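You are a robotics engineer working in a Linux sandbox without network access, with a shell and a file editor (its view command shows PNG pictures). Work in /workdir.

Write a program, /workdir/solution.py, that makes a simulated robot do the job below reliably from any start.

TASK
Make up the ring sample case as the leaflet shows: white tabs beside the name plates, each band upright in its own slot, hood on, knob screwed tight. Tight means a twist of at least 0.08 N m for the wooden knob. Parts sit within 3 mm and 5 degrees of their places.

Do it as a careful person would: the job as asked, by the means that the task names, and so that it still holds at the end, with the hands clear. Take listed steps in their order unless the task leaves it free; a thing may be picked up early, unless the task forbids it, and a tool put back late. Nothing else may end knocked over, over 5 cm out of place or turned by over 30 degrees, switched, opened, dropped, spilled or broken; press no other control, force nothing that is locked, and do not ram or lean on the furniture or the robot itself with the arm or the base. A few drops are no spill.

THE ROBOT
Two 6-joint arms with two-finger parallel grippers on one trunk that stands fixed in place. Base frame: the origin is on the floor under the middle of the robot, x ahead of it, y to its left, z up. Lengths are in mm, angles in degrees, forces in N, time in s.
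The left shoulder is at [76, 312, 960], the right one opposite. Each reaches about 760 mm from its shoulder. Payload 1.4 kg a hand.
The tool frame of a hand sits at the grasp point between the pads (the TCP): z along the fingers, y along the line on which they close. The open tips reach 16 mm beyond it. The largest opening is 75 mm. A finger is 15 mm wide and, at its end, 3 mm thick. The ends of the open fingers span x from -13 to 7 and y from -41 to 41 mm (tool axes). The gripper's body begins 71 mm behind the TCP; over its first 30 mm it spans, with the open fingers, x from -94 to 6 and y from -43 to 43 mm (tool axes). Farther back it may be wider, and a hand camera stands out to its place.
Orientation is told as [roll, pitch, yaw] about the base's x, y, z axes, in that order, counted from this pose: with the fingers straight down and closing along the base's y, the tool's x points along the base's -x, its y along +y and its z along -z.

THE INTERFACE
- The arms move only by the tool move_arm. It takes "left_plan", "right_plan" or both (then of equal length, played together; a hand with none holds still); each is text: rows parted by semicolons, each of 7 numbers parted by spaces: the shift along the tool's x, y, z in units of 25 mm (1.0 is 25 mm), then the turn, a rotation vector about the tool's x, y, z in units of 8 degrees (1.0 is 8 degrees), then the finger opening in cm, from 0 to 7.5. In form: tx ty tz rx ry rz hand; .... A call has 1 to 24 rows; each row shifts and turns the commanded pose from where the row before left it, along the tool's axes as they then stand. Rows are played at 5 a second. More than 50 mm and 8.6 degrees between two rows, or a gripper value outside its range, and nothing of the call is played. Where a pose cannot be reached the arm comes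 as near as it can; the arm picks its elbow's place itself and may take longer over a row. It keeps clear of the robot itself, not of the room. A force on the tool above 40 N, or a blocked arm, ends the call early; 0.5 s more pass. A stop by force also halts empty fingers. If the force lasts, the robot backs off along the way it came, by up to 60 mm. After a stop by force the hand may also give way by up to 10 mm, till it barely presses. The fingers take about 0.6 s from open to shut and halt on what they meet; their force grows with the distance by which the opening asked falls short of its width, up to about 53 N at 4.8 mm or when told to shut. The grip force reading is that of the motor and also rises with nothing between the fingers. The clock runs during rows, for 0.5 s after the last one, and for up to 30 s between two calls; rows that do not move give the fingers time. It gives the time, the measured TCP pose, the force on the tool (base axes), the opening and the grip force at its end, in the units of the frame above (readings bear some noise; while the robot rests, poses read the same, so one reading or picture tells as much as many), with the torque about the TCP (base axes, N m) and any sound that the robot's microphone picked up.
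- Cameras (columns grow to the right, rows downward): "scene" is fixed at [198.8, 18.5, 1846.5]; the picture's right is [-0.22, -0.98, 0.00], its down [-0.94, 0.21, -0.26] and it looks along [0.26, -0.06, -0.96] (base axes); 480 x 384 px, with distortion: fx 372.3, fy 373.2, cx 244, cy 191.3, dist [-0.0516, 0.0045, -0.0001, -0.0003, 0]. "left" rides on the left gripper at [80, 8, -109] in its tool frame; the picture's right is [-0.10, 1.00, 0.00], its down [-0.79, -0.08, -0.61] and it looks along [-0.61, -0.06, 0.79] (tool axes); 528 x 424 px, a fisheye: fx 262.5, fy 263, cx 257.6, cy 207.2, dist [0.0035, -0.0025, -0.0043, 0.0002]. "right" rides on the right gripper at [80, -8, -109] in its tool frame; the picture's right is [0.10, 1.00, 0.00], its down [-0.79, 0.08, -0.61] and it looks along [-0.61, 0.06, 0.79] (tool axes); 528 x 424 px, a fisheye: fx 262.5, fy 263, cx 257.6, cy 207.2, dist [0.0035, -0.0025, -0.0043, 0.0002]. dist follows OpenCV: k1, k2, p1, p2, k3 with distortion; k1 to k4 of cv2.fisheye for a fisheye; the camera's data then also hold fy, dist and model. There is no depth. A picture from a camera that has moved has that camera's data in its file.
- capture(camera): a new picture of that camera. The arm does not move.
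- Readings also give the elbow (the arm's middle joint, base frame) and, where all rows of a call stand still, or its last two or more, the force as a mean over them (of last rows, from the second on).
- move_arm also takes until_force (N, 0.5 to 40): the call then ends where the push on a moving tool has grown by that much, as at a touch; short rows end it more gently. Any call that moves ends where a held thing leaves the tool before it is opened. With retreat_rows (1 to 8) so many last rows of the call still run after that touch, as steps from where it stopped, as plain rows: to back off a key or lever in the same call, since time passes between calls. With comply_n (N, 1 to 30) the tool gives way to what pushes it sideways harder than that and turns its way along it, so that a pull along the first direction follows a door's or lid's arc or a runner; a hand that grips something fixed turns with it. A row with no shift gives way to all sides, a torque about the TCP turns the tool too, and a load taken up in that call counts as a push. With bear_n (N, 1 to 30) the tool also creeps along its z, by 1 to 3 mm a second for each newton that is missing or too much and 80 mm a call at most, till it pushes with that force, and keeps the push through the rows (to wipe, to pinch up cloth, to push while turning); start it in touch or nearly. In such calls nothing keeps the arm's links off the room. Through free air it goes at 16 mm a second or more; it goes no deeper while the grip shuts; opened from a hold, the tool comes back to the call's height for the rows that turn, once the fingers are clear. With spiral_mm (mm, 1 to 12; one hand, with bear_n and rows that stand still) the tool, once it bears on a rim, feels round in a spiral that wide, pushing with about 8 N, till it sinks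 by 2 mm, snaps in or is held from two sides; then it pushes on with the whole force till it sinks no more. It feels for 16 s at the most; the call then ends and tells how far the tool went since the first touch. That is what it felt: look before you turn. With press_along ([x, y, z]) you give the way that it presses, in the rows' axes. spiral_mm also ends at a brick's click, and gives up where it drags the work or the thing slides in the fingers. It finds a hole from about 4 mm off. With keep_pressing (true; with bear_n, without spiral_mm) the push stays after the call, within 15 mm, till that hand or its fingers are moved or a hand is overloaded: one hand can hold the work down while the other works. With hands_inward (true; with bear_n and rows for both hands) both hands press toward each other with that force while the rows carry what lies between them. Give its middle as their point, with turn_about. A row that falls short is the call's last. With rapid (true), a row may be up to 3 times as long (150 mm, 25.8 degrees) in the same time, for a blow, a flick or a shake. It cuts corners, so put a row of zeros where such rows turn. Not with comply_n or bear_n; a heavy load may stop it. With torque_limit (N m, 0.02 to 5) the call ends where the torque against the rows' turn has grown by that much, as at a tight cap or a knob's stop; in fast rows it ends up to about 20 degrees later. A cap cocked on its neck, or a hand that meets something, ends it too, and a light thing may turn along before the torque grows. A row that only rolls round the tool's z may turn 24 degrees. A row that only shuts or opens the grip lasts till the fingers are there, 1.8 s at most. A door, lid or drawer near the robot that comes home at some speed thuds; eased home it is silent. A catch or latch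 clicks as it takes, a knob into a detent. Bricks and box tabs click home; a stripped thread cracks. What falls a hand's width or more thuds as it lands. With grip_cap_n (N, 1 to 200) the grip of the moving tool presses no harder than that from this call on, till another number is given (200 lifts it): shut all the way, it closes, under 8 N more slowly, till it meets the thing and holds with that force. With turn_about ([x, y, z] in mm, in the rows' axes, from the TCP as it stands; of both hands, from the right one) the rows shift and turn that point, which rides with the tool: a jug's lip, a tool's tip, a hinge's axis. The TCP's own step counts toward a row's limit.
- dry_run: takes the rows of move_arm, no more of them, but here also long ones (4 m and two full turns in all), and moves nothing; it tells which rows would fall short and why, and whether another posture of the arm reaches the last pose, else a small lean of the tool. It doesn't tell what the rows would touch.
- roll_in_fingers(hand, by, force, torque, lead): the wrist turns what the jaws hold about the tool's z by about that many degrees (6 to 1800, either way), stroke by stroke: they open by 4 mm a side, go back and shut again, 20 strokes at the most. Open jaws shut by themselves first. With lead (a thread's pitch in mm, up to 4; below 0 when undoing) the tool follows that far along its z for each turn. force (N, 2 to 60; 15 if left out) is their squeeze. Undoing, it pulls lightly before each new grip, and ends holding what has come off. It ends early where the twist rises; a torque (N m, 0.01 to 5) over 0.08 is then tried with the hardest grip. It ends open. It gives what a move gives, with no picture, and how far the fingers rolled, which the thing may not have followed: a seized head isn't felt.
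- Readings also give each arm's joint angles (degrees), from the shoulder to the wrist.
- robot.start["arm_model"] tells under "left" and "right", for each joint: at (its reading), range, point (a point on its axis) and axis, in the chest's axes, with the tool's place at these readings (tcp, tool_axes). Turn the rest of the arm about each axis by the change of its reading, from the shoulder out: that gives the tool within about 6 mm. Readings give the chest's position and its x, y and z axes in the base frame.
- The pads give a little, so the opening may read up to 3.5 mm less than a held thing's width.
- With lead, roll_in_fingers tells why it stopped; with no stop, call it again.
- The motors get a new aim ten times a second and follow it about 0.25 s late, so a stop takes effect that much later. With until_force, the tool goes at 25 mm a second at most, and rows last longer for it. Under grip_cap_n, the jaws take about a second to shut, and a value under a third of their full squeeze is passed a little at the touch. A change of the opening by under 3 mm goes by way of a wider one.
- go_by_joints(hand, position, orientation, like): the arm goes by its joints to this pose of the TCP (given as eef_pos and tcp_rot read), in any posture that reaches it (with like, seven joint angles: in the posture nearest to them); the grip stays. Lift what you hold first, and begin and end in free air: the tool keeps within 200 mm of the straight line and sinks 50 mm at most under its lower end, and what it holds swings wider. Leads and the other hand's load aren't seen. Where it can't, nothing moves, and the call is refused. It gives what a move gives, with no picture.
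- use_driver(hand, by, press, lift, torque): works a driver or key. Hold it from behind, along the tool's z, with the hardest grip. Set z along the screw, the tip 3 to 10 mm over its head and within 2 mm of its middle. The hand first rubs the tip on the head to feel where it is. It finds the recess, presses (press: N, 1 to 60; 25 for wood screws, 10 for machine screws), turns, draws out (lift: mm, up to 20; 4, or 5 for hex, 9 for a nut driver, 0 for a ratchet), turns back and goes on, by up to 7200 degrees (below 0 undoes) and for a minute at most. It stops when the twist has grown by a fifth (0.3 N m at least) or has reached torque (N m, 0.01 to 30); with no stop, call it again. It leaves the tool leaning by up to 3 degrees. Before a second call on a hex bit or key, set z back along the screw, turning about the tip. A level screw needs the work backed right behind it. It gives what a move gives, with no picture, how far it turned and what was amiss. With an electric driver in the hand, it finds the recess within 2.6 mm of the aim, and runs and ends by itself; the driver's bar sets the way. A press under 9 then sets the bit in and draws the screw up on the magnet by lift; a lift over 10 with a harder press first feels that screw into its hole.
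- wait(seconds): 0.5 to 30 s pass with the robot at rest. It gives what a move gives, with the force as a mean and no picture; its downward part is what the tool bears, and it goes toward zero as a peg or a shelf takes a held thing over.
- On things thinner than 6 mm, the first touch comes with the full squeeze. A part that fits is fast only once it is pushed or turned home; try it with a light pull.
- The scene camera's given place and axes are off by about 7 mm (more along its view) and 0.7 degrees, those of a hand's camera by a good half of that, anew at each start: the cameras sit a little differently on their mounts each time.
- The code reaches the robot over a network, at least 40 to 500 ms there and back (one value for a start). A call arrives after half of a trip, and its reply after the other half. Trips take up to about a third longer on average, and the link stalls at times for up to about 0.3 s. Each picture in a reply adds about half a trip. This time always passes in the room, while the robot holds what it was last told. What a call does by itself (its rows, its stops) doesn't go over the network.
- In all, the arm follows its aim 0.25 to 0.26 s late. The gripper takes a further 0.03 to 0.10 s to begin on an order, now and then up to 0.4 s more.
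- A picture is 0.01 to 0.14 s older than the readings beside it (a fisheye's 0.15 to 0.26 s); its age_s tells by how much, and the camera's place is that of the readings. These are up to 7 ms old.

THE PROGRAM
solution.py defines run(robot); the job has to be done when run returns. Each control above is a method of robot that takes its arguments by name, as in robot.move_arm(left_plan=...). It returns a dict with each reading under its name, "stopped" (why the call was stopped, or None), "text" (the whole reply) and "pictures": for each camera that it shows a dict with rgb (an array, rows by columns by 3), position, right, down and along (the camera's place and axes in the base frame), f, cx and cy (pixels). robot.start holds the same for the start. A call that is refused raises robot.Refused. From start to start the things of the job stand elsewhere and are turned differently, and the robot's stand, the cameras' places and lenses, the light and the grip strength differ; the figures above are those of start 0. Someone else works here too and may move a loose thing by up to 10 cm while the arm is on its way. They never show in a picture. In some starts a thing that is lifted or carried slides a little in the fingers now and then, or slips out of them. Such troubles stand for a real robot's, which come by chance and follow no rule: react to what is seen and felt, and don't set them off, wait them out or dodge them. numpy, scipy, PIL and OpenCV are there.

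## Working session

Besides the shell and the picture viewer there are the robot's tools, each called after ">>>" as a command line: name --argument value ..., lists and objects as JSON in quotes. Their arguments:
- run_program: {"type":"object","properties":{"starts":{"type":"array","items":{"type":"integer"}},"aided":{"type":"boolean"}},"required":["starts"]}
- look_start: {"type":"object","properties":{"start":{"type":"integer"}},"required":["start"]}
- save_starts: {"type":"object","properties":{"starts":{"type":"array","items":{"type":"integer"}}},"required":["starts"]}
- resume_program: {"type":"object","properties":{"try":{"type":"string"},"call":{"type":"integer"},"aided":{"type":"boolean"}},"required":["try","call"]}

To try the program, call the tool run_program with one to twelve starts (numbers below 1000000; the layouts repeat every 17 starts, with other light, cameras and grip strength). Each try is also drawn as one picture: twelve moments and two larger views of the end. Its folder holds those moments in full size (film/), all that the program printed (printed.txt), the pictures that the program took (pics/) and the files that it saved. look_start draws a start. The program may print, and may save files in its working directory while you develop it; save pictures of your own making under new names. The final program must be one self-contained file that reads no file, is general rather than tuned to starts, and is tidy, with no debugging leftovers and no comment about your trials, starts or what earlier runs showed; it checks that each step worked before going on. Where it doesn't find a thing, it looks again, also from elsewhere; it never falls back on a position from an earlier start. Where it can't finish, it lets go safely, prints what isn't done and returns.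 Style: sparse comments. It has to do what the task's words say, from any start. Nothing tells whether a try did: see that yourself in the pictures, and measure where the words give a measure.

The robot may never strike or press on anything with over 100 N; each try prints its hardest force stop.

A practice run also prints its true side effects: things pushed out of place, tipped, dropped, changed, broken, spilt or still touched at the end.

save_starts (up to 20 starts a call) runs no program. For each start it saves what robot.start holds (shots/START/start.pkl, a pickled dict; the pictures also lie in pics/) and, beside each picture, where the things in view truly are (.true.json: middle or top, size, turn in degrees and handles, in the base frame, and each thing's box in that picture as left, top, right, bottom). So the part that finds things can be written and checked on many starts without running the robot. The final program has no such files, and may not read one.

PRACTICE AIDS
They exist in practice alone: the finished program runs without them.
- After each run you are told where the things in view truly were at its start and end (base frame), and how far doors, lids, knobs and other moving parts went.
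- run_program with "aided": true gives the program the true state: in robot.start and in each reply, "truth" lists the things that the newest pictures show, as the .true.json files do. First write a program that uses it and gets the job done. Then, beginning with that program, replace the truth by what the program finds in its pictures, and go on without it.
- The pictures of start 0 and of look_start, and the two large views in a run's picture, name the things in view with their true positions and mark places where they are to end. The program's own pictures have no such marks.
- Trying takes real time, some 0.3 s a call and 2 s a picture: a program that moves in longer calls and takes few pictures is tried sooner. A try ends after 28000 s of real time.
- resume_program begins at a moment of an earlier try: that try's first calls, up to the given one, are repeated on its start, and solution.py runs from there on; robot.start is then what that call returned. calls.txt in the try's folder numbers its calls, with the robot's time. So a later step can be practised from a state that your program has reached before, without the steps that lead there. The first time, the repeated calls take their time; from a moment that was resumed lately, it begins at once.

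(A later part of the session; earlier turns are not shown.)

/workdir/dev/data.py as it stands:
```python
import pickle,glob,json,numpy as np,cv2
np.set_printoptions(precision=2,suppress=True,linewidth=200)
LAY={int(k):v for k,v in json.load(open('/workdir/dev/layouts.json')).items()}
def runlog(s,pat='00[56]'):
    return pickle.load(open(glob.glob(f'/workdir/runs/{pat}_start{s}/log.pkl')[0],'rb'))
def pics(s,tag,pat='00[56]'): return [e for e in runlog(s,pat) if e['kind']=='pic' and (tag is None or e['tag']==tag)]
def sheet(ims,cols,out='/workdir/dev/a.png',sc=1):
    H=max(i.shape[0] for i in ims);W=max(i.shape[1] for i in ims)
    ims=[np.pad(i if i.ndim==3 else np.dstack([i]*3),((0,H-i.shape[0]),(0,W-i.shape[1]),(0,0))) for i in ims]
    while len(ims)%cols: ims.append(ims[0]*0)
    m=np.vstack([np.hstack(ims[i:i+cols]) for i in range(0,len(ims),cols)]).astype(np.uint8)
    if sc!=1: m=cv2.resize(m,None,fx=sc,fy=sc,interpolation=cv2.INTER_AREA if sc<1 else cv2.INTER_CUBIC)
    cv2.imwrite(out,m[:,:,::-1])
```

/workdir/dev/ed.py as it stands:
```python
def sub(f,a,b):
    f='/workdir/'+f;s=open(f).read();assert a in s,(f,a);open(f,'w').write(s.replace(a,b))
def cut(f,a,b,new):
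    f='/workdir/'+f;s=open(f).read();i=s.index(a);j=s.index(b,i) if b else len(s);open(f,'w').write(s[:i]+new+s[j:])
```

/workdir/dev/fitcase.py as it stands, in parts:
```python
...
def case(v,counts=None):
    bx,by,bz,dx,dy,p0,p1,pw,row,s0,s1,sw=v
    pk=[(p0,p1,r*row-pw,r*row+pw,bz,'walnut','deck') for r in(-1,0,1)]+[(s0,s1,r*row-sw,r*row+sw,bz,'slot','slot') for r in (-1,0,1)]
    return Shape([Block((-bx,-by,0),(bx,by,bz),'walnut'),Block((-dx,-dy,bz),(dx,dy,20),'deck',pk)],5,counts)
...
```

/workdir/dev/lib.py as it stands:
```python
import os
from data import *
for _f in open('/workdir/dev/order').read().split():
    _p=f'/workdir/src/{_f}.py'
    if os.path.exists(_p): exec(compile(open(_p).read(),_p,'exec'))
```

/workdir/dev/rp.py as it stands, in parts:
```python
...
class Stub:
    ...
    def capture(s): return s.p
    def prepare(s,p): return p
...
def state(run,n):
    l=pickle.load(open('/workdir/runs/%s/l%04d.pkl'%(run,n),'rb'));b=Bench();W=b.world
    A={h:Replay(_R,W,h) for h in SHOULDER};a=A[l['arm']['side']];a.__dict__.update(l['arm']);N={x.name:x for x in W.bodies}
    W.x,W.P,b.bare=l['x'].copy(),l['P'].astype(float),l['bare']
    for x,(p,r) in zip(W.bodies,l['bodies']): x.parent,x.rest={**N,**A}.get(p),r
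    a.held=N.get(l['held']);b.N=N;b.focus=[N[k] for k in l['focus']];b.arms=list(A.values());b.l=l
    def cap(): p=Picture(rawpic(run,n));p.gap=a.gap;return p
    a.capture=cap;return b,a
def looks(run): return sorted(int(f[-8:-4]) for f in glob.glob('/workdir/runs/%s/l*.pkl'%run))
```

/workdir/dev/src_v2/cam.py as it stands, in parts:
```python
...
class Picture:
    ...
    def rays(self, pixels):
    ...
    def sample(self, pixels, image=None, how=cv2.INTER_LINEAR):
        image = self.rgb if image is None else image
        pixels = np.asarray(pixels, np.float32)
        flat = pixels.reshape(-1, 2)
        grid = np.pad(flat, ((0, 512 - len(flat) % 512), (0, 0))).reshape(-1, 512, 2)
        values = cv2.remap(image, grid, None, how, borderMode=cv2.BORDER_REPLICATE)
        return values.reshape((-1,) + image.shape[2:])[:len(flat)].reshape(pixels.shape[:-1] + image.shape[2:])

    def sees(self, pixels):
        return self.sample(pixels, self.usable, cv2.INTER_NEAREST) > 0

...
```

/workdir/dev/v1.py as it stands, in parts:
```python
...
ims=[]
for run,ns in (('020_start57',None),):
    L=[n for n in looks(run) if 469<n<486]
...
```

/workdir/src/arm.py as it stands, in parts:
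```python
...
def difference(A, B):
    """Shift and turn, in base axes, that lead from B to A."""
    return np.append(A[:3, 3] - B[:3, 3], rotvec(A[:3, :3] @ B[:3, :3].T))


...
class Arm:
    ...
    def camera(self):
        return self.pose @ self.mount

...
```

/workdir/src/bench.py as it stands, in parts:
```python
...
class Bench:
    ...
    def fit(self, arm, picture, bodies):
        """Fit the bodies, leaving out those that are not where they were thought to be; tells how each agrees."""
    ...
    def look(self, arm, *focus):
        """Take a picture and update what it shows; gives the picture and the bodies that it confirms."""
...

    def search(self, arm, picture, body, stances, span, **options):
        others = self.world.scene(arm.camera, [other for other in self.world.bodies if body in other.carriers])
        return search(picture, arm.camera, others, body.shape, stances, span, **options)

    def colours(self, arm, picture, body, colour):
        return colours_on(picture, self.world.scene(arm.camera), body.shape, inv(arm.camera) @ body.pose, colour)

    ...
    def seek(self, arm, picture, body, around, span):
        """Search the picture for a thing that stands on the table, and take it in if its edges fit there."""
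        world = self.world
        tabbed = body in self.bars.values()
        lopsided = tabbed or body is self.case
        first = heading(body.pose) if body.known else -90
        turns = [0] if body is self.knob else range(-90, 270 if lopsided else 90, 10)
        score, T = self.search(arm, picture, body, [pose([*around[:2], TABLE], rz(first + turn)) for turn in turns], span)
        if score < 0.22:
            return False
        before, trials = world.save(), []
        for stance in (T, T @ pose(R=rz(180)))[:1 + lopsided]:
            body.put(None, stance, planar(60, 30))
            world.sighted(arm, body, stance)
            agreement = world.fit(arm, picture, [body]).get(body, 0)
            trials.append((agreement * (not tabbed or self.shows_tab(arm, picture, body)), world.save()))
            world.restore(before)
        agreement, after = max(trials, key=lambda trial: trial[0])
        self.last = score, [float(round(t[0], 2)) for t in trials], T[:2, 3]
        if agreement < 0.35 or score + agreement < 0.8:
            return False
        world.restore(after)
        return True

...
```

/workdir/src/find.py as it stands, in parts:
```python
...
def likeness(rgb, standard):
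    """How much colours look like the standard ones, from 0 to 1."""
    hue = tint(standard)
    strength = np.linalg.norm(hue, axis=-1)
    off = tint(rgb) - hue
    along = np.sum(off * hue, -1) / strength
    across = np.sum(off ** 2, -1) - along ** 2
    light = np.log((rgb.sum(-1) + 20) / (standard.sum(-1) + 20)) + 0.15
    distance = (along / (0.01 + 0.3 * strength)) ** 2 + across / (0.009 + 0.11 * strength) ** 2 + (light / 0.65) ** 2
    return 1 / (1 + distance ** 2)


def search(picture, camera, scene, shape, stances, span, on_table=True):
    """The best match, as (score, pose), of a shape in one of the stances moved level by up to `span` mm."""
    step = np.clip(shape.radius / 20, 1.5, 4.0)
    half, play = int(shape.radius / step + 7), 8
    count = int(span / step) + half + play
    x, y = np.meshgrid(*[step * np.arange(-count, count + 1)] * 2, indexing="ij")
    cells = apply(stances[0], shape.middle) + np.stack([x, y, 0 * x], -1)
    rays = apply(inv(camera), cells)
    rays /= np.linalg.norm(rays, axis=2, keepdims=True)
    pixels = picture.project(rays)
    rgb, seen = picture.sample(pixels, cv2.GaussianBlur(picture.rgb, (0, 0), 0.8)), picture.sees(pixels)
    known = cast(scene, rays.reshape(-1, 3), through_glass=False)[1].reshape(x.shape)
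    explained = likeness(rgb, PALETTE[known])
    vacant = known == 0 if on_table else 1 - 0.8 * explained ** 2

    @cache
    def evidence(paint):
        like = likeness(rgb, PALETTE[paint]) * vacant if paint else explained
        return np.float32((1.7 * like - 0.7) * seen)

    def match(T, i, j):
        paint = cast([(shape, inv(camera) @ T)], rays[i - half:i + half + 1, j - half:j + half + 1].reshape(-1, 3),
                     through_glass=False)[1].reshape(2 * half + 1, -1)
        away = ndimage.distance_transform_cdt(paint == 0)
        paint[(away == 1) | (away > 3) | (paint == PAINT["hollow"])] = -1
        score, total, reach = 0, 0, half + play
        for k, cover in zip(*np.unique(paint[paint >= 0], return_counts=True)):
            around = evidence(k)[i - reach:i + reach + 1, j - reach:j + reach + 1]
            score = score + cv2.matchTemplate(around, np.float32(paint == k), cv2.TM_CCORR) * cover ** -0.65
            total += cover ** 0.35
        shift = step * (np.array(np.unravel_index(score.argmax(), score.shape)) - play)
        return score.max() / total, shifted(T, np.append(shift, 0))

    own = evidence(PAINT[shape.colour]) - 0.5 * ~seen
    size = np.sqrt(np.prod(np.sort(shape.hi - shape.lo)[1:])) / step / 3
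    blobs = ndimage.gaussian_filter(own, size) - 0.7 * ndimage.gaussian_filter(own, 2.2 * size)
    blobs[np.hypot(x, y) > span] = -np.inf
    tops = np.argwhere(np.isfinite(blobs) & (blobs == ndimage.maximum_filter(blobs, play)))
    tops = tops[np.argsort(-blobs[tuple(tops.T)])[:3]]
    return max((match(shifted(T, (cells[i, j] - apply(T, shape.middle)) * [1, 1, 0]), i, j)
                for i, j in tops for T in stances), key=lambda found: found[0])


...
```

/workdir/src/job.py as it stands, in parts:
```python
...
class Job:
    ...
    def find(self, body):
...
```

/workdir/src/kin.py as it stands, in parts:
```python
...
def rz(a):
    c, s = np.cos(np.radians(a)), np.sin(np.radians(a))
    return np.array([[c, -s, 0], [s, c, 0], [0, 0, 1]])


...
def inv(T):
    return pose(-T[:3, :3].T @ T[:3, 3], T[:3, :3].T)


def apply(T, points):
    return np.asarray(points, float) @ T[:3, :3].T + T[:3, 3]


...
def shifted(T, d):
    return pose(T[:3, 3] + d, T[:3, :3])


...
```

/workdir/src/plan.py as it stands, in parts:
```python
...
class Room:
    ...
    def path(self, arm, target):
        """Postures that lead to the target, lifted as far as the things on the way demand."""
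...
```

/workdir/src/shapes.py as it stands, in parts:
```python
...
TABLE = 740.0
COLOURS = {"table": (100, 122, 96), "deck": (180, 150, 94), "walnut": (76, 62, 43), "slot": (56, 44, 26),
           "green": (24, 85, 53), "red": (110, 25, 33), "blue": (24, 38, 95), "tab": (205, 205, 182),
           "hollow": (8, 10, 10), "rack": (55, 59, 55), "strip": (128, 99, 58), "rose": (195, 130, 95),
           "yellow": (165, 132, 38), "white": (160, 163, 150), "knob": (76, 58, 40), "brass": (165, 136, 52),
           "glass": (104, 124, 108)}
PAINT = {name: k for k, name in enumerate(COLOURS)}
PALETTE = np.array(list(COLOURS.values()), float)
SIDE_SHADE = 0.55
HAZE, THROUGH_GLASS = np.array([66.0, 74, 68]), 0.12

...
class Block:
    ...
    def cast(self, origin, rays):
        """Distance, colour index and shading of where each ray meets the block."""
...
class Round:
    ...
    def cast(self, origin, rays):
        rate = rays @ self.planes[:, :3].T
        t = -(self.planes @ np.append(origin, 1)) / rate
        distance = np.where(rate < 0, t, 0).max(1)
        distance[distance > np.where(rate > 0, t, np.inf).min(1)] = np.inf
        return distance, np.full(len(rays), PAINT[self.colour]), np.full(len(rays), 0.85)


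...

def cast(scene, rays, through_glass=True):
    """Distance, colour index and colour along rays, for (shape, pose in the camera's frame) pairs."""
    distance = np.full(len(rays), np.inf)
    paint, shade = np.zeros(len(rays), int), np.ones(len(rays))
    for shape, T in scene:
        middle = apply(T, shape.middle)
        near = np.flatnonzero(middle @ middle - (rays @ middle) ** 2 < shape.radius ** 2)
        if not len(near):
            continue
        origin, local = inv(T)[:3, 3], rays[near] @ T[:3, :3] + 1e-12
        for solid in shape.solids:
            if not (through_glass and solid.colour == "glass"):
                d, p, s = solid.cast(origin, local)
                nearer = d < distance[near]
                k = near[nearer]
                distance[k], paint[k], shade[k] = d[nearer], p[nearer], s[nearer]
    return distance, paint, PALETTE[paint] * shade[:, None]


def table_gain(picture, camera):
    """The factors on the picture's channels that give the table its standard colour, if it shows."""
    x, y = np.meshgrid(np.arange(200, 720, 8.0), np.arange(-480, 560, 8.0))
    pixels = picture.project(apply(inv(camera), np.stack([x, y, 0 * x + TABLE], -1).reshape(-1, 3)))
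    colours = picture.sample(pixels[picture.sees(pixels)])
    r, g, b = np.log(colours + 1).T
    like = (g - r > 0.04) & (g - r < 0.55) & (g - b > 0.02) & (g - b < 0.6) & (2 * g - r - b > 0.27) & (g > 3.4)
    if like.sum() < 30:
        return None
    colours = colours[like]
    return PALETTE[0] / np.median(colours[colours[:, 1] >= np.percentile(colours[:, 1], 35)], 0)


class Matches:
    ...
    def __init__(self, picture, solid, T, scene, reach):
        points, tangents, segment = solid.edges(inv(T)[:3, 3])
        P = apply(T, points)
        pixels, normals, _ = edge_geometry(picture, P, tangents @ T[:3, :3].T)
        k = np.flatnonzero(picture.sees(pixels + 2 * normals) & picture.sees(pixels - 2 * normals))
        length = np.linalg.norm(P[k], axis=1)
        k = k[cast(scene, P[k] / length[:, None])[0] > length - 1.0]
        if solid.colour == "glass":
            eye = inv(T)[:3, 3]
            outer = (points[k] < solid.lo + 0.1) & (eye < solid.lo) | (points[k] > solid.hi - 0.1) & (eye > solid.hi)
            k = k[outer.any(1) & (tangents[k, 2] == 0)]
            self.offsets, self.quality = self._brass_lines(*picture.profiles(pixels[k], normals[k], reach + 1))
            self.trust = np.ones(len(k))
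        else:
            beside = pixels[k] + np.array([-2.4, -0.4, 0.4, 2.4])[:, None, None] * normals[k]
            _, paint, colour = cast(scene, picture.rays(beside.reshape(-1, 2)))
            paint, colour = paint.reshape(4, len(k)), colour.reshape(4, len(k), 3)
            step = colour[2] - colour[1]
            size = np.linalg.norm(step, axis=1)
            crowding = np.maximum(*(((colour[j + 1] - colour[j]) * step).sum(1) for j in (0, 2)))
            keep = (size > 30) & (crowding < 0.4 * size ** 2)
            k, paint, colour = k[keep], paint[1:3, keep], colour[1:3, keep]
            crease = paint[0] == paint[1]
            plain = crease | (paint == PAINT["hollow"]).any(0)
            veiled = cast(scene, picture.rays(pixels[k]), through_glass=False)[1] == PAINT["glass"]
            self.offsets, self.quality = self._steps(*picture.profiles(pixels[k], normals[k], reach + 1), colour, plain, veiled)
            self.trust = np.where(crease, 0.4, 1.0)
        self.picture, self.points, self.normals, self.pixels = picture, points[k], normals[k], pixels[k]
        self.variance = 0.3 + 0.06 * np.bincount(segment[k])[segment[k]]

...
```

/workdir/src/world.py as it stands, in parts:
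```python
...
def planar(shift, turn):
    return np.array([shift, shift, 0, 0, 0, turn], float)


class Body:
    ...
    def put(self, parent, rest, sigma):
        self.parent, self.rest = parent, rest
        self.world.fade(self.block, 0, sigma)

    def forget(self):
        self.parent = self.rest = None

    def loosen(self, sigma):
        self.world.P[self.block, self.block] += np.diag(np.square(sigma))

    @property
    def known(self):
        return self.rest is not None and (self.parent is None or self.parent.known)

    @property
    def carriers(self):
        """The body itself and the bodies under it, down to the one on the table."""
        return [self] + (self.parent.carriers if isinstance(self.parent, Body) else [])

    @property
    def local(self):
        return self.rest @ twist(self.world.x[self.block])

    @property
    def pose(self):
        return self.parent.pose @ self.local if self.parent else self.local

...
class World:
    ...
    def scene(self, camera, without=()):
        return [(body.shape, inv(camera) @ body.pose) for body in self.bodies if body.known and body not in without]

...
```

View /workdir/dev/a.png

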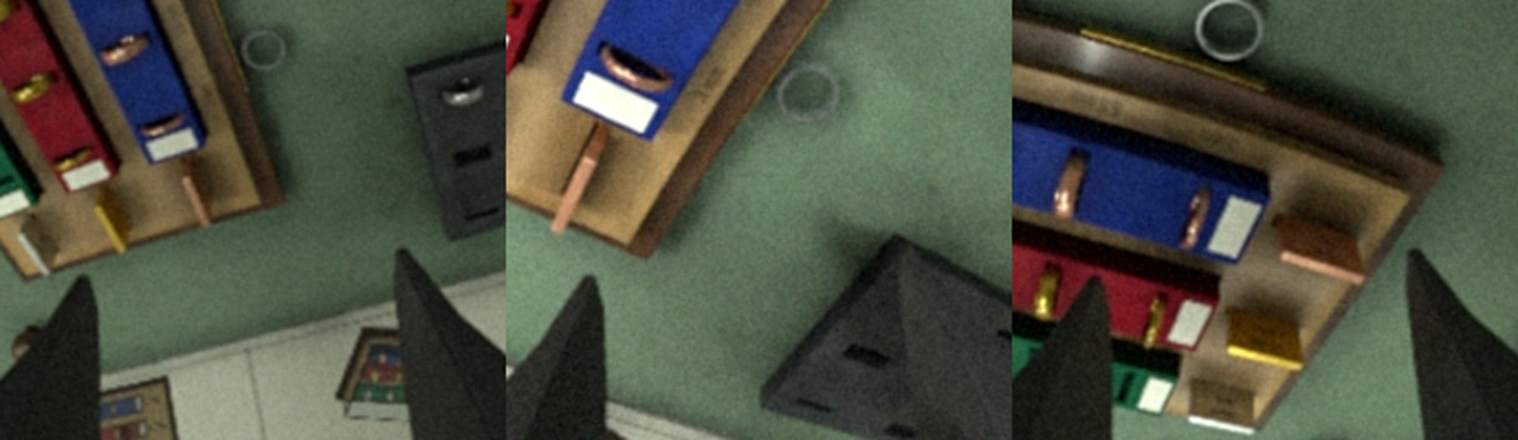

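```bash
cd /workdir && cp -r src dev/src_v3 && cd dev && cat > /tmp/e.py <<'E'
from ed import *
sub('src/shapes.py','''"glass": (104, 124, 108)}''','''"glass": (104, 124, 108), "veiled": (80, 87, 76)}''')
cut('src/shapes.py','def cast(scene','def table_gain','''def cast(scene, rays, through_glass=True):
    """Distance, colour index and colour along rays, for (shape, pose in the camera's frame) pairs."""
    distance, pane = np.full((2, len(rays)), np.inf)
    paint, shade = np.zeros(len(rays), int), np.ones(len(rays))
    for shape, T in scene:
        middle = apply(T, shape.middle)
        near = np.flatnonzero(middle @ middle - (rays @ middle) ** 2 < shape.radius ** 2)
        if not len(near):
            continue
        origin, local = inv(T)[:3, 3], rays[near] @ T[:3, :3] + 1e-12
        for solid in shape.solids:
            if solid.colour != "glass":
                d, p, s = solid.cast(origin, local)
                nearer = d < distance[near]
                k = near[nearer]
                distance[k], paint[k], shade[k] = d[nearer], p[nearer], s[nearer]
            elif not through_glass:
                pane[near] = solid.cast(origin, local)[0]
    k = pane < distance
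    distance[k], paint[k], shade[k] = pane[k], np.where(paint[k], PAINT["veiled"], PAINT["glass"]), 1
    return distance, paint, PALETTE[paint] * shade[:, None]


''')
sub('src/shapes.py','''through_glass=False)[1] == PAINT["glass"]''','''through_glass=False)[1] >= PAINT["glass"]''')
sub('src/world.py','''    @property
    def local(self):''','''    @property
    def load(self):
        """The body itself and all that it carries, each with its pose in the body's frame."""
        return [(self, np.eye(4))] + [(rider, other.local @ T) for other in self.world.bodies if other.parent is self
                                      for rider, T in other.load]

    @property
    def local(self):''')
sub('src/find.py','''def search(picture, camera, scene, shape, stances, span, on_table=True):
    """The best match, as (score, pose), of a shape in one of the stances moved level by up to `span` mm."""
''','''def search(picture, camera, scene, load, stances, span):
    """The best match, as (score, pose), of a body and its load in one of the stances moved level by up to `span` mm."""
    shape = load[0][0].shape
''')
sub('src/find.py','''    vacant = known == 0 if on_table else 1 - 0.8 * explained ** 2
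''','')
sub('src/find.py','''PALETTE[paint]) * vacant if''','''PALETTE[paint]) * (known == 0) if''')
sub('src/find.py','''    def match(T, i, j):
        paint = cast([(shape, inv(camera) @ T)], rays[i - half:i + half + 1, j - half:j + half + 1].reshape(-1, 3),
                     through_glass=False)[1].reshape(2 * half + 1, -1)
''','''    def pattern(T, i, j):
        window = rays[i - half:i + half + 1, j - half:j + half + 1].reshape(-1, 3)
        return cast([(body.shape, inv(camera) @ T @ local) for body, local in load], window, False)[1].reshape(2 * half + 1, -1)

    def match(T, i, j):
        paint = pattern(T, i, j)
''')
sub('src/find.py','''    own = evidence(PAINT[shape.colour]) - 0.5 * ~seen
''','''    cover = np.bincount(pattern(stances[0], count, count).ravel())[1:]
    own = np.max([evidence(k + 1) for k in np.flatnonzero(cover > 0.2 * cover.max())], 0) - 0.5 * ~seen
''')
cut('src/bench.py','    def search(self','    def colours','''    def search(self, arm, picture, body, stances, span):
        others = self.world.scene(arm.camera, [rider for rider, _ in body.load])
        return search(picture, arm.camera, others, body.load, stances, span)

''')
sub('src/bench.py','''            agreement = world.fit(arm, picture, [body]).get(body, 0)
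''','''            fits = world.fit(arm, picture, [rider for rider, _ in body.load if rider in self.large])
            agreement = np.mean(list(fits.values())) if body in fits else 0
''')
E
python /tmp/e.py; cat > t4.py <<'E'
from rp import *
rng=np.random.default_rng(int(sys.argv[1]))
# displaced belief of the case in high views
for run in sys.argv[2:]:
    for n in looks(run):
        b,a=state(run,n)
        hi=a.camera[2,3]-TABLE
        if not b.case.known:
            if len(b.case.load)>1:
                p=a.prepare(a.capture());b.last=None
                r=b.seek(a,p,b.case,a.pose[:3,3]+[80,0,0],380);print(run,n,'lost h%.0f'%hi,r,b.last)
            continue
        if len(b.case.load)<2 or np.linalg.norm((b.case.middle-a.pose[:3,3])[:2])>130 or rng.random()>0.07: continue
        T=b.case.pose;ang=rng.uniform(0,6.3);d=rng.uniform(15,100)
        b.case.put(None,shifted(T,[d*np.cos(ang),d*np.sin(ang),0])@pose(R=rz(rng.uniform(-20,20))),planar(.5,.3));b.last=None
        p,seen=b.look(a,b.case);e=difference(b.case.pose,T)
        print(run,n,'h%.0f'%hi,'load',len(b.case.load),a.held and a.held.name,'OK' if np.abs(e).max()<2 else 'BAD %s'%e,b.case in seen,b.last and (round(b.last[0],2),b.last[1]))
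E
(OMP_NUM_THREADS=1 python t4.py 0 020_start54 020_start51 > /tmp/a.txt 2>&1 &  OMP_NUM_THREADS=1 python t4.py 1 020_start60 020_start58 > /tmp/b.txt 2>&1; wait); cat /tmp/a.txt /tmp/b.txt | sed 's/np.float[0-9]*//g;s/020_start//' | cut -c1-140
```

```text
Traceback (most recent call last):
  File "/workdir/dev/t4.py", line 9, in <module>
    if len(b.case.load)>1:
           ^^^^^^^^^^^
AttributeError: 'Body' object has no attribute 'load'. Did you mean: 'local'?
Traceback (most recent call last):
  File "/workdir/dev/t4.py", line 9, in <module>
    if len(b.case.load)>1:
           ^^^^^^^^^^^
AttributeError: 'Body' object has no attribute 'load'. Did you mean: 'local'?Traceback (most recent call last):
  File "/tmp/e.py", line 1, in <module>
    from ed import *
ModuleNotFoundError: No module named 'ed'
```

```bash
cd /workdir/dev && python - < /tmp/e.py; (OMP_NUM_THREADS=1 python t4.py 0 020_start54 020_start51 > /tmp/a.txt 2>&1 &  OMP_NUM_THREADS=1 python t4.py 1 020_start60 020_start58 > /tmp/b.txt 2>&1; wait); cat /tmp/a.txt /tmp/b.txt | sed 's/np.float[0-9]*//g;s/020_start//;s/\(\.[0-9][0-9]\)[0-9]*/\1/g;s/array//' | cut -c1-140
```

```text
54 103 h120 load 2 red bar BAD [83.7  8.7  0.   0.   0.  16.5] False None
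54 156 h137 load 4 None OK True ((0.24), [0.81, 0.24])
54 210 h141 load 5 None BAD [51.  50.8  0.   0.   0.   5.9] False None
54 244 lost h330 False None
54 248 lost h340 False None
54 251 lost h355 False None
54 255 lost h343 False None
54 258 lost h344 False None
54 262 lost h355 False None
54 265 lost h288 False None
54 269 lost h283 False None
54 272 lost h284 False None
54 276 lost h288 False None
54 279 lost h289 False None
54 283 lost h281 False None
54 286 lost h328 False None
54 290 lost h339 False None
54 293 lost h340 False None
54 297 lost h329 False None
54 302 lost h281 False None
54 305 lost h184 False None
54 308 lost h185 False None
51 381 h130 load 7 wide rose gold band OK True ((0.24), [0.58, 0.24])
51 410 h158 load 8 medium rose gold band BAD [-26.4  17.8   0.    0.   -0.  -16.4] False None
51 662 h119 load 15 narrow white gold band BAD [ 65.5 -73.4   0.   -0.    0.   18.3] False None
51 791 h190 load 18 None BAD [ -6.8 -66.9   0.    0.   -0.  -18.9] False None
51 829 h193 load 18 None BAD [  3.7 -58.5   0.   -0.    0.   17.2] False None
51 852 h191 load 18 None BAD [ 11.5 -17.2   0.    0.   -0.   -6.2] False None
51 1356 h186 load 18 None BAD [ 22.8 -44.8   0.   -0.    0.   13.2] False None
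51 1379 h178 load 18 None BAD [-14.4  16.2   0.   -0.    0.    6.1] False None
51 1506 h188 load 18 None BAD [-38.   34.9   0.    0.   -0.   -0.4] False None
60 178 h169 load 4 yellow gold plate OK True ((0.31), [0.74, 0.25])
60 418 h193 load 10 None BAD [-53.1 -10.1   0.   -0.   -0.  -17.5] False None
60 550 lost h344 False None
60 554 lost h333 False None
60 557 lost h355 False None
60 561 lost h359 False None
60 564 lost h360 False None
60 568 lost h354 False None
60 571 lost h285 False None
60 575 lost h288 False None
60 578 lost h291 False None
60 582 lost h285 False None
60 585 lost h285 False None
60 589 lost h290 False None
60 592 lost h344 False None
60 596 lost h338 False None
60 599 lost h337 False None
60 603 lost h342 False None
60 608 lost h295 False None
60 611 lost h200 False None
60 614 lost h199 False None
58 141 h180 load 3 None OK True ((0.24), [0.8, 0.23])
58 230 h144 load 5 yellow gold plate OK True ((0.27), [0.7, 0.31])
58 293 h171 load 7 wide rose gold band BAD [ 13.8 -25.7   0.   -0.    0.   -5. ] False None
58 334 h156 load 8 medium rose gold band BAD [ -4.2  50.6   0.   -0.    0.  -15.8] False None
```

```bash
cd /workdir/dev && cat > t5.py <<'E'
from rp import *
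rng=np.random.default_rng(0)
names=list(COLOURS)
acc={}
for run in [os.path.basename(r) for r in sorted(glob.glob('../runs/020_*'))]:
    A={}
    for n in looks(run):
        if rng.random()>0.15: continue
        b,a=state(run,n)
        if not b.case.known or len(b.case.load)<3 or np.linalg.norm((b.case.middle-a.pose[:3,3])[:2])>130: continue
        p,seen=b.look(a,b.case)
        if b.case not in seen: continue
        g=np.stack(np.meshgrid(np.arange(0,528,3),np.arange(0,424,3)),-1).reshape(-1,2);g=g[p.sees(g)]
        d,paint,col=cast(b.world.scene(a.camera),p.rays(g),False);rgb=p.sample(g,cv2.GaussianBlur(p.rgb,(0,0),.8))
        for k in np.unique(paint):
            m=paint==k
            if m.sum()>15: A.setdefault(k,[]).append(np.append(np.median(rgb[m],0),likeness(rgb[m],PALETTE[k]).mean()))
    for k,v in A.items(): acc.setdefault(k,[]).append(np.median(v,0))
for k,v in sorted(acc.items()):
    print('%-7s'%names[k],COLOURS[names[k]],' | '.join('%d %d %d %.1f'%tuple(x) for x in v[:7]))
E
OMP_NUM_THREADS=1 python t5.py
```

```text
table   (100, 122, 96) 103 120 96 0.5 | 101 121 95 0.5 | 100 115 90 0.4 | 97 108 87 0.5 | 81 97 76 0.6 | 87 104 82 0.5 | 87 103 82 0.6
deck    (180, 150, 94) 116 95 60 0.7 | 113 93 59 0.7 | 136 111 68 0.8 | 82 69 46 0.5 | 99 84 55 0.6 | 104 87 57 0.6 | 98 83 57 0.6
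walnut  (76, 62, 43) 70 61 45 0.5 | 96 76 54 0.4 | 86 68 49 0.6 | 68 59 45 0.5 | 72 61 47 0.4 | 73 59 44 0.3 | 66 53 39 0.5
slot    (56, 44, 26) 65 54 28 0.4 | 37 25 10 0.3 | 68 52 28 0.6 | 42 36 24 0.4 | 57 43 24 0.7 | 56 43 22 0.6 | 80 62 36 0.6
green   (24, 85, 53) 15 58 37 0.6 | 28 70 46 0.6 | 19 62 38 0.6 | 13 45 28 0.4 | 22 61 39 0.6 | 20 61 40 0.8 | 20 54 33 0.4
red     (110, 25, 33) 97 20 28 0.7 | 89 21 26 0.7 | 90 21 26 0.7 | 58 9 12 0.4 | 96 24 30 0.7 | 73 18 21 0.7 | 114 28 37 0.6
blue    (24, 38, 95) 29 46 104 0.7 | 27 41 91 0.7 | 31 46 100 0.7 | 12 21 51 0.6 | 24 38 84 0.7 | 16 25 54 0.6 | 19 27 59 0.6
tab     (205, 205, 182) 151 152 130 0.7 | 174 177 160 0.5 | 205 211 189 0.5 | 162 167 148 0.6 | 157 162 139 0.6 | 193 200 176 0.6 | 179 185 165 0.6
hollow  (8, 10, 10) 17 15 12 0.0 | 15 20 20 0.0 | 13 19 24 0.0 | 11 8 9 0.0 | 8 6 9 0.0 | 7 20 11 0.0 | 16 9 19 0.0
rack    (55, 59, 55) 59 63 56 0.6 | 59 64 56 0.6 | 49 52 45 0.4 | 33 38 34 0.4 | 44 48 43 0.6 | 46 51 47 0.6 | 48 51 46 0.6
strip   (128, 99, 58) 135 119 80 0.4 | 116 98 62 0.6 | 96 83 54 0.4 | 72 64 39 0.3 | 99 84 57 0.4 | 93 78 52 0.4 | 87 77 50 0.4
rose    (195, 130, 95) 109 72 60 0.4 | 117 80 53 0.4 | 84 59 43 0.3 | 89 61 50 0.3 | 93 65 39 0.3 | 80 50 35 0.2 | 93 70 50 0.3
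yellow  (165, 132, 38) 101 74 14 0.5 | 103 76 17 0.6 | 141 117 43 0.7 | 77 53 9 0.3 | 81 56 17 0.4 | 105 80 24 0.4 | 83 57 9 0.3
white   (160, 163, 150) 92 86 65 0.1 | 93 89 73 0.1 | 130 120 98 0.2 | 75 69 45 0.1 | 76 68 49 0.1 | 101 92 66 0.1 | 43 46 43 0.2
knob    (76, 58, 40) 45 42 29 0.3 | 64 51 34 0.5 | 72 57 39 0.5 | 57 43 28 0.4 | 66 51 34 0.6 | 63 48 31 0.7 | 61 52 36 0.5
brass   (165, 136, 52) 87 68 27 0.5 | 98 79 33 0.6 | 86 70 36 0.4 | 105 84 47 0.6 | 115 95 49 0.5
glass   (104, 124, 108) 94 113 93 0.7 | 111 134 119 0.6 | 82 100 80 0.5 | 93 110 97 0.8 | 86 102 85 0.7 | 87 102 91 0.7 | 87 110 88 0.5
veiled  (80, 87, 76) 100 107 93 0.2 | 109 111 101 0.1 | 76 82 58 0.2 | 96 98 84 0.1 | 93 94 85 0.2 | 94 95 83 0.2
```

```bash
cd /workdir/dev && python - <<'E'
from ed import *
sub('src/find.py','''    rgb, seen = picture.sample(pixels, cv2.GaussianBlur(picture.rgb, (0, 0), 0.8)), picture.sees(pixels)
''','''    blur = max(0.8, 0.3 * np.linalg.norm(pixels[count, count] - pixels[count, count + 1]))
    rgb, seen = picture.sample(pixels, cv2.GaussianBlur(picture.rgb, (0, 0), blur)), picture.sees(pixels)
''')
sub('src/find.py','''+ 20)) + 0.15
''','''+ 20)) + 0.25
''')
sub('src/find.py','''(paint == PAINT["hollow"])] = -1''','''np.isin(paint, FICKLE)] = -1''')
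sub('src/shapes.py','''SIDE_SHADE = 0.55
''','''FICKLE = [PAINT[name] for name in ("hollow", "rose", "yellow", "white")]
SIDE_SHADE = 0.55
''')
sub('src/shapes.py','"veiled": (80, 87, 76)','"veiled": (110, 112, 99)')
E
cat > t4.py <<'E'
from rp import *
rng=np.random.default_rng(int(sys.argv[1]))
R={}
for run in sys.argv[2:]:
    for n in looks(run):
        u=rng.random()
        if u>.3: continue
        b,a=state(run,n)
        hi=a.camera[2,3]-TABLE
        if not b.case.known:
            if len(b.case.load)>1:
                p=a.prepare(a.capture());b.last=None
                r=b.seek(a,p,b.case,a.pose[:3,3]+[80,0,0],380);R.setdefault('lost',[]).append('%d%s'%(r,b.last and ':%.2f'%b.last[0] or ''))
            continue
        if u>.15: continue
        for name in [x.name for x in b.large]:
            b,a=state(run,n);x=b.N[name]
            if not x.known or x.parent or np.linalg.norm((x.middle-a.pose[:3,3])[:2])>100: continue
            p,seen=b.look(a,x)
            if x not in seen: continue
            T=x.pose;ang=rng.uniform(0,6.3);d=rng.uniform(15,100)
            x.put(None,shifted(T,[d*np.cos(ang),d*np.sin(ang),0])@pose(R=rz(rng.uniform(-20,20))),planar(.5,.3));b.last=None
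            p,seen=b.look(a,x);e=np.abs(difference(x.pose,T)[:3]).max()
            R.setdefault(name+('+hood' if x is b.case and (b.hood.parent is x or a.held is b.hood) else ''),[]).append(('' if e<2 else 'FALSE%s/%d'%(run[-2:],n) if x in seen else 'miss%s/%d'%(run[-2:],n))+(b.last and ':%.2f/%.2f'%(b.last[0],max(b.last[1])) or ''))
for k,v in R.items(): print(k,*v)
E
(OMP_NUM_THREADS=1 python t4.py 0 020_start54 020_start51 020_start57 > /tmp/a.txt 2>&1 &  OMP_NUM_THREADS=1 python t4.py 1 020_start60 020_start58 020_start59 > /tmp/b.txt 2>&1; wait); cat /tmp/a.txt /tmp/b.txt | sed 's/0\././g'
```

```text
base miss54/67 miss54/103 miss51/123 miss51/160 miss51/292 miss51/316 :.38/.64 miss51/587 miss51/621 miss57/55 miss57/87 miss57/115 :.27/.64 miss57/191 miss57/210 miss57/215 miss57/281 miss57/294 miss57/393 miss57/538
strip :.52/.54 miss54/225 :.57/.72 :.47/.77
lost 0 0 0 0 0 0 0 0
blue bar :.58/.85 miss51/170 :.59/.76 :.43/.70
rack miss51/339 miss51/469 :.40/.47
hood :.42/.77 :.58/.74
base+hood miss51/747 miss51/852 miss51/977 miss51/1014 miss51/1287 miss51/1379 miss51/1443 miss57/557 miss57/858 miss57/875 miss57/1110
hood FALSE60/18
base :.38/.78 miss60/134 :.31/.74 :.24/.73 :.23/.61 miss60/312 miss60/340 miss60/520 FALSE58/78 miss58/80 miss58/126 :.29/.80 miss58/167 :.25/.82 :.29/.75 :.31/.74 :.31/.71 :.28/.76 miss58/291 miss58/334 miss58/364 :.23/.57 :.29/.65 :.25/.66 :.25/.60 :.49/.79 :.25/.86 miss59/150 :.26/.82 :.26/.80 :.33/.82 :.28/.66 :.26/.67 :.36/.72 miss59/466 miss59/473
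strip :.57/.68 :.37/.78 :.49/.62
rack miss60/421 miss60/425 miss60/453:.32/.42 :.50/.46 :.42/.72 :.41/.66 miss58/310 :.31/.73 :.53/.73 :.53/.62
knob miss60/425 :.51/.88 :.29/.61
lost 0:.27 0 0:.26 0 0
blue bar miss58/40 :.55/.76
red bar miss58/57
base+hood miss58/619 miss58/761 miss59/577 miss59/625 miss59/1157
```

```bash
cd /workdir/dev && cat > t6.py <<'E'
from rp import *
from data import sheet
names=list(COLOURS);ims=[]
for run,n in [('020_start57',281),('020_start51',621),('020_start51',852),('020_start58',291)]:
    b,a=state(run,n);p,seen=b.look(a,b.case)
    print(run,n,b.search(a,p,b.case,[b.case.pose],20)[0])
    g=np.stack(np.meshgrid(np.arange(0,528,2),np.arange(0,424,2)),-1);sh=g.shape[:2];g=g.reshape(-1,2)
    d,paint,col=cast(b.world.scene(a.camera),p.rays(g),False);rgb=p.sample(g,cv2.GaussianBlur(p.rgb,(0,0),1.8));s=p.sees(g)
    L=likeness(rgb,PALETTE[paint])
    print(*['%s %d %.2f'%(names[k],(s&(paint==k)).sum(),L[s&(paint==k)].mean()) for k in np.unique(paint[s])])
    ims+=[np.clip(rgb,0,255).reshape(*sh,3),(np.repeat((L*s)[:,None],3,1)*255).reshape(*sh,3)]
sheet(ims,4,sc=1.3)
E
OMP_NUM_THREADS=1 python t6.py
```

```text
020_start57 281 0.22278416931967487
table 27060 0.63 deck 3002 0.53 walnut 1801 0.54 slot 1 0.54 green 79 0.08 red 702 0.45 blue 1924 0.64 tab 207 0.58 hollow 215 0.00 rose 403 0.28 yellow 203 0.31 white 170 0.06 knob 93 0.21
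020_start51 621 0.2466655700586344
table 19300 0.43 deck 2705 0.64 walnut 255 0.20 green 1821 0.52 red 3252 0.70 blue 3082 0.71 tab 490 0.59 hollow 132 0.00 rack 563 0.48 strip 186 0.33 rose 1197 0.44 yellow 1003 0.50 white 508 0.12 knob 167 0.23 glass 1066 0.61 veiled 266 0.18
020_start51 852 0.12294915088484451
table 20432 0.48 walnut 456 0.57 rack 1150 0.69 knob 482 0.60 brass 74 0.59 glass 2506 0.62 veiled 9682 0.25
020_start58 291 0.2636221886748967
table 21573 0.63 deck 2551 0.58 walnut 1550 0.51 slot 1 0.42 green 420 0.56 red 857 0.51 blue 1806 0.65 tab 206 0.50 hollow 295 0.00 rack 1000 0.56 rose 294 0.20 yellow 211 0.27 white 210 0.07 brass 44 0.40 glass 4391 0.67
```

View /workdir/dev/a.png

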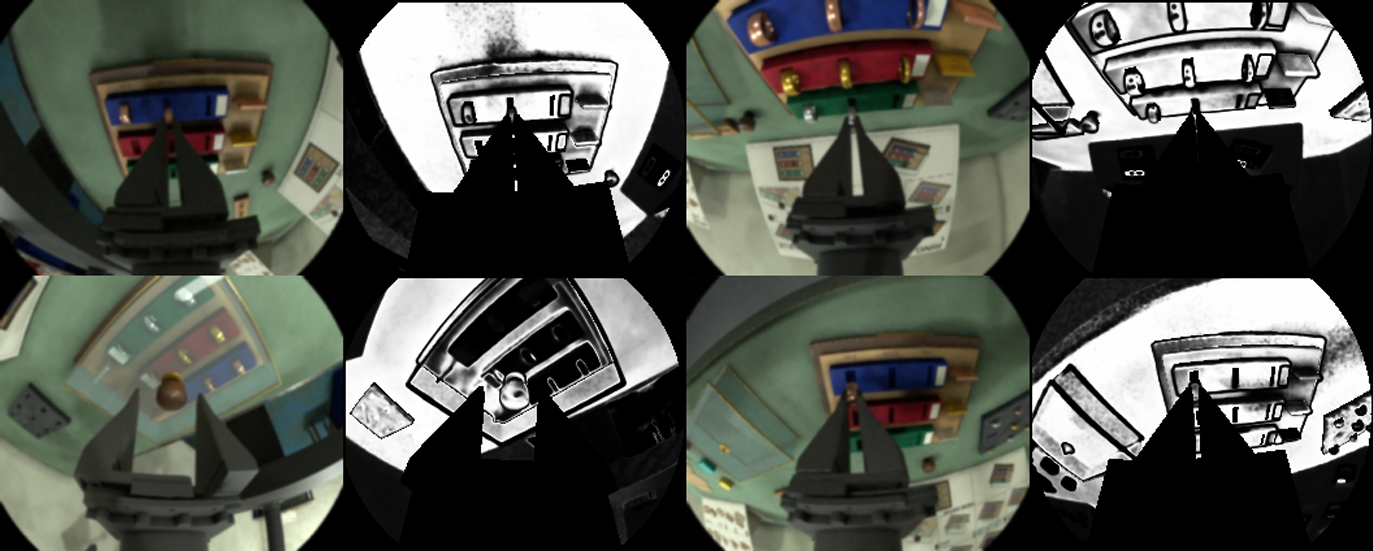

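```bash
cd /workdir/dev && python - <<'E'
from ed import *
sub('src/shapes.py','''"brass": (165, 136, 52),
           "glass": (104, 124, 108), "veiled": (110, 112, 99)}''','''"brass": (165, 136, 52)}''')
sub('src/shapes.py','''PALETTE = np.array(list(COLOURS.values()), float)
''','''VEILED = len(COLOURS)
PALETTE = np.array([*COLOURS.values(), *([66, 77, 71] + 0.385 * np.array(list(COLOURS.values())))])
''')
sub('src/shapes.py','''    distance[k], paint[k], shade[k] = pane[k], np.where(paint[k], PAINT["veiled"], PAINT["glass"]), 1
''','''    distance[k], paint[k], shade[k] = pane[k], paint[k] + VEILED, 1
''')
sub('src/shapes.py','''[1] >= PAINT["glass"]''','''[1] >= VEILED''')
sub('src/shapes.py','''FICKLE = [PAINT[name] for name in ("hollow", "rose", "yellow", "white")]''','''FICKLE = [PAINT[name] + k for name in ("hollow", "rose", "yellow", "white") for k in (0, VEILED)]''')
sub('src/find.py','''        paint[(away == 1) | (away > 3) | np.isin(paint, FICKLE)] = -1
''','''        border = ndimage.maximum_filter(paint, 2) != ndimage.minimum_filter(paint, 2)
        paint[(away == 1) | (away > 3) | np.isin(paint, FICKLE) | border & (len(load) > 1)] = -1
''')
sub('src/find.py','''    blur = max(0.8, 0.3 * np.linalg.norm(pixels[count, count] - pixels[count, count + 1]))
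    rgb, seen = picture.sample(pixels, cv2.GaussianBlur(picture.rgb, (0, 0), blur)), picture.sees(pixels)
''','''    rgb, seen = picture.sample(pixels, cv2.GaussianBlur(picture.rgb, (0, 0), 0.9)), picture.sees(pixels)
''')
sub('dev/t5.py','names=list(COLOURS)','names=list(COLOURS)*2')
sub('dev/t5.py','if not b.case.known or','if b.hood.parent is not b.case or not b.case.known or')
E
OMP_NUM_THREADS=1 python t5.py | tail -14;python -c "
from lib import *
print(PALETTE[VEILED:VEILED+8].round())"; (OMP_NUM_THREADS=1 python t4.py 0 020_start54 020_start51 020_start57 > /tmp/a.txt 2>&1 &  OMP_NUM_THREADS=1 python t4.py 1 020_start60 020_start58 020_start59 > /tmp/b.txt 2>&1; wait); cat /tmp/a.txt /tmp/b.txt | sed 's/0\././g'
```

```text
[[104. 124. 108.]
 [135. 135. 107.]
 [ 95. 101.  88.]
 [ 88.  94.  81.]
 [ 75. 110.  91.]
 [108.  87.  84.]
 [ 75.  92. 108.]
 [145. 156. 141.]]
Traceback (most recent call last):
  File "/workdir/dev/t4.py", line 19, in <module>
    p,seen=b.look(a,x)
           ~~~~~~^^^^^
  File "/workdir/src/bench.py", line 110, in look
    verdict = self.fit(arm, picture, bodies)
  File "/workdir/src/bench.py", line 86, in fit
    fits = self.world.fit(arm, picture, bodies)
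  File "/workdir/src/world.py", line 135, in fit
    matches = {body: [Matches(picture, solid, inv(camera) @ body.pose, scene, reach[body])
                      ~~~~~~~^^^^^^^^^^^^^^^^^^^^^^^^^^^^^^^^^^^^^^^^^^^^^^^^^^^^^^^^^^^^^
  File "/workdir/src/shapes.py", line 162, in __init__
    veiled = cast(scene, picture.rays(pixels[k]), through_glass=False)[1] >= VEILED
             ~~~~^^^^^^^^^^^^^^^^^^^^^^^^^^^^^^^^^^^^^^^^^^^^^^^^^^^^^
  File "/workdir/src/shapes.py", line 116, in cast
    pane[near] = solid.cast(origin, local)[0]
                 ~~~~~~~~~~^^^^^^^^^^^^^^^
  File "/workdir/src/shapes.py", line 55, in cast
    paint = np.full(len(rays), PAINT[self.colour])
                               ~~~~~^^^^^^^^^^^^^
KeyError: 'glass'
Traceback (most recent call last):
  File "/workdir/dev/t4.py", line 19, in <module>
    p,seen=b.look(a,x)
           ~~~~~~^^^^^
  File "/workdir/src/bench.py", line 110, in look
    verdict = self.fit(arm, picture, bodies)
  File "/workdir/src/bench.py", line 86, in fit
    fits = self.world.fit(arm, picture, bodies)
  File "/workdir/src/world.py", line 135, in fit
    matches = {body: [Matches(picture, solid, inv(camera) @ body.pose, scene, reach[body])
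                      ~~~~~~~^^^^^^^^^^^^^^^^^^^^^^^^^^^^^^^^^^^^^^^^^^^^^^^^^^^^^^^^^^^^^
  File "/workdir/src/shapes.py", line 162, in __init__
    veiled = cast(scene, picture.rays(pixels[k]), through_glass=False)[1] >= VEILED
             ~~~~^^^^^^^^^^^^^^^^^^^^^^^^^^^^^^^^^^^^^^^^^^^^^^^^^^^^^
  File "/workdir/src/shapes.py", line 116, in cast
    pane[near] = solid.cast(origin, local)[0]
                 ~~~~~~~~~~^^^^^^^^^^^^^^^
  File "/workdir/src/shapes.py", line 55, in cast
    paint = np.full(len(rays), PAINT[self.colour])
                               ~~~~~^^^^^^^^^^^^^
KeyError: 'glass'Traceback (most recent call last):
  File "/workdir/dev/t5.py", line 11, in <module>
    p,seen=b.look(a,b.case)
           ~~~~~~^^^^^^^^^^
  File "/workdir/src/bench.py", line 110, in look
    verdict = self.fit(arm, picture, bodies)
  File "/workdir/src/bench.py", line 86, in fit
    fits = self.world.fit(arm, picture, bodies)
  File "/workdir/src/world.py", line 135, in fit
    matches = {body: [Matches(picture, solid, inv(camera) @ body.pose, scene, reach[body])
                      ~~~~~~~^^^^^^^^^^^^^^^^^^^^^^^^^^^^^^^^^^^^^^^^^^^^^^^^^^^^^^^^^^^^^
  File "/workdir/src/shapes.py", line 162, in __init__
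    veiled = cast(scene, picture.rays(pixels[k]), through_glass=False)[1] >= VEILED
             ~~~~^^^^^^^^^^^^^^^^^^^^^^^^^^^^^^^^^^^^^^^^^^^^^^^^^^^^^
  File "/workdir/src/shapes.py", line 116, in cast
    pane[near] = solid.cast(origin, local)[0]
                 ~~~~~~~~~~^^^^^^^^^^^^^^^
  File "/workdir/src/shapes.py", line 55, in cast
    paint = np.full(len(rays), PAINT[self.colour])
                               ~~~~~^^^^^^^^^^^^^
KeyError: 'glass'
```

```bash
cd /workdir/dev && python - <<'E'
from ed import *
sub('src/shapes.py','''enumerate(COLOURS)}''','''enumerate([*COLOURS, "glass"])}''')
sub('src/shapes.py','''VEILED = len(COLOURS)''','''VEILED = PAINT["glass"]''')
E
OMP_NUM_THREADS=1 python t5.py | tail -12; (OMP_NUM_THREADS=1 python t4.py 0 020_start54 020_start51 020_start57 > /tmp/a.txt 2>&1 &  OMP_NUM_THREADS=1 python t4.py 1 020_start60 020_start58 020_start59 > /tmp/b.txt 2>&1; wait); cat /tmp/a.txt /tmp/b.txt | sed 's/0\././g'
```

```text
table   (100, 122, 96) 111 132 117 0.6 | 112 135 119 0.5 | 93 110 97 0.7 | 89 104 91 0.7 | 87 102 91 0.7
deck    (180, 150, 94) 127 127 106 0.7 | 120 121 103 0.6 | 111 111 91 0.7 | 101 102 86 0.7 | 103 102 84 0.8
walnut  (76, 62, 43) 122 132 113 0.4 | 109 120 108 0.3 | 91 98 85 0.4 | 95 103 91 0.5 | 90 96 85 0.4
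green   (24, 85, 53) 91 118 102 0.4 | 87 110 96 0.4 | 74 97 83 0.6 | 72 92 79 0.4 | 69 88 76 0.5
red     (110, 25, 33) 114 98 93 0.5 | 120 99 94 0.6 | 95 80 75 0.6 | 93 78 74 0.7 | 89 76 72 0.5
blue    (24, 38, 95) 88 99 114 0.4 | 91 102 119 0.4 | 73 81 84 0.3 | 73 82 95 0.6 | 70 79 89 0.5
tab     (205, 205, 182) 140 155 140 0.6 | 128 142 128 0.7 | 142 158 141 0.7 | 118 130 117 0.8 | 152 165 150 0.7
hollow  (8, 10, 10) 101 105 97 0.2 | 95 100 94 0.2 | 72 85 76 0.5 | 75 82 77 0.3 | 73 80 74 0.3
rack    (55, 59, 55) 97 112 104 0.7
rose    (195, 130, 95) 110 106 97 0.5 | 112 109 105 0.4 | 100 96 85 0.5 | 101 96 86 0.5 | 102 92 79 0.7
yellow  (165, 132, 38) 120 117 92 0.4 | 124 123 92 0.5 | 108 103 76 0.6 | 96 95 73 0.5 | 101 98 72 0.4
white   (160, 163, 150) 127 141 129 0.5 | 108 118 108 0.6 | 112 121 107 0.5 | 90 98 88 0.6 | 94 100 91 0.6
base miss54/67 miss54/103 :.32/.84 miss51/148 miss51/157 miss51/160 :.25/.65 :.25/.62 :.33/.74 :.55/.60 :.44/.67 FALSE51/662:.40/.62 miss57/55 miss57/87 miss57/115 :.35/.64 :.36/.51 miss57/210 miss57/215 miss57/281:.26/.48 miss57/294 miss57/393 :.29/.56
strip :.53/.54 miss54/225 :.50/.65 :.56/.78 :.52/.77
lost 0 1:.35 0 1:.32 0 1:.32 1:.25
green bar miss51/104
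rack :.47/.53 :.50/.53
base+hood miss51/732 miss51/791 miss51/915 miss51/955 miss51/1228 miss51/1310 miss51/1379 miss57/557 miss57/858 miss57/875 :.35/.54
blue bar :.43/.70
hood :.58/.74
hood FALSE60/18
base :.51/.78 :.26/.76 :.39/.74 :.37/.73 :.37/.61 miss60/312 miss60/340 miss60/520 :.56/.51 FALSE58/78 miss58/80 :.26/.79 :.40/.80 miss58/167 :.40/.82 :.38/.75 :.40/.74 :.43/.71 :.37/.76 :.31/.58 miss58/334 :.31/.70 :.38/.57 :.49/.65 :.40/.66 :.42/.60 :.62/.79 :.41/.86 :.28/.81 :.46/.82 :.37/.80 :.50/.82 :.44/.66 :.40/.67 :.54/.72 :.37/.61 miss59/473
strip :.58/.68 :.41/.78 :.55/.62
rack miss60/421 miss60/425 miss60/453:.34/.42 :.47/.46 :.41/.72 :.41/.66 miss58/310 :.29/.73 :.56/.73 :.53/.62
knob miss60/425 :.51/.88 :.29/.61
lost 1:.33 0 0 1:.48
red bar miss58/57
blue bar :.55/.76
base+hood miss58/619 miss58/761:.27/.49 :.27/.66 :.40/.62 :.38/.64
```

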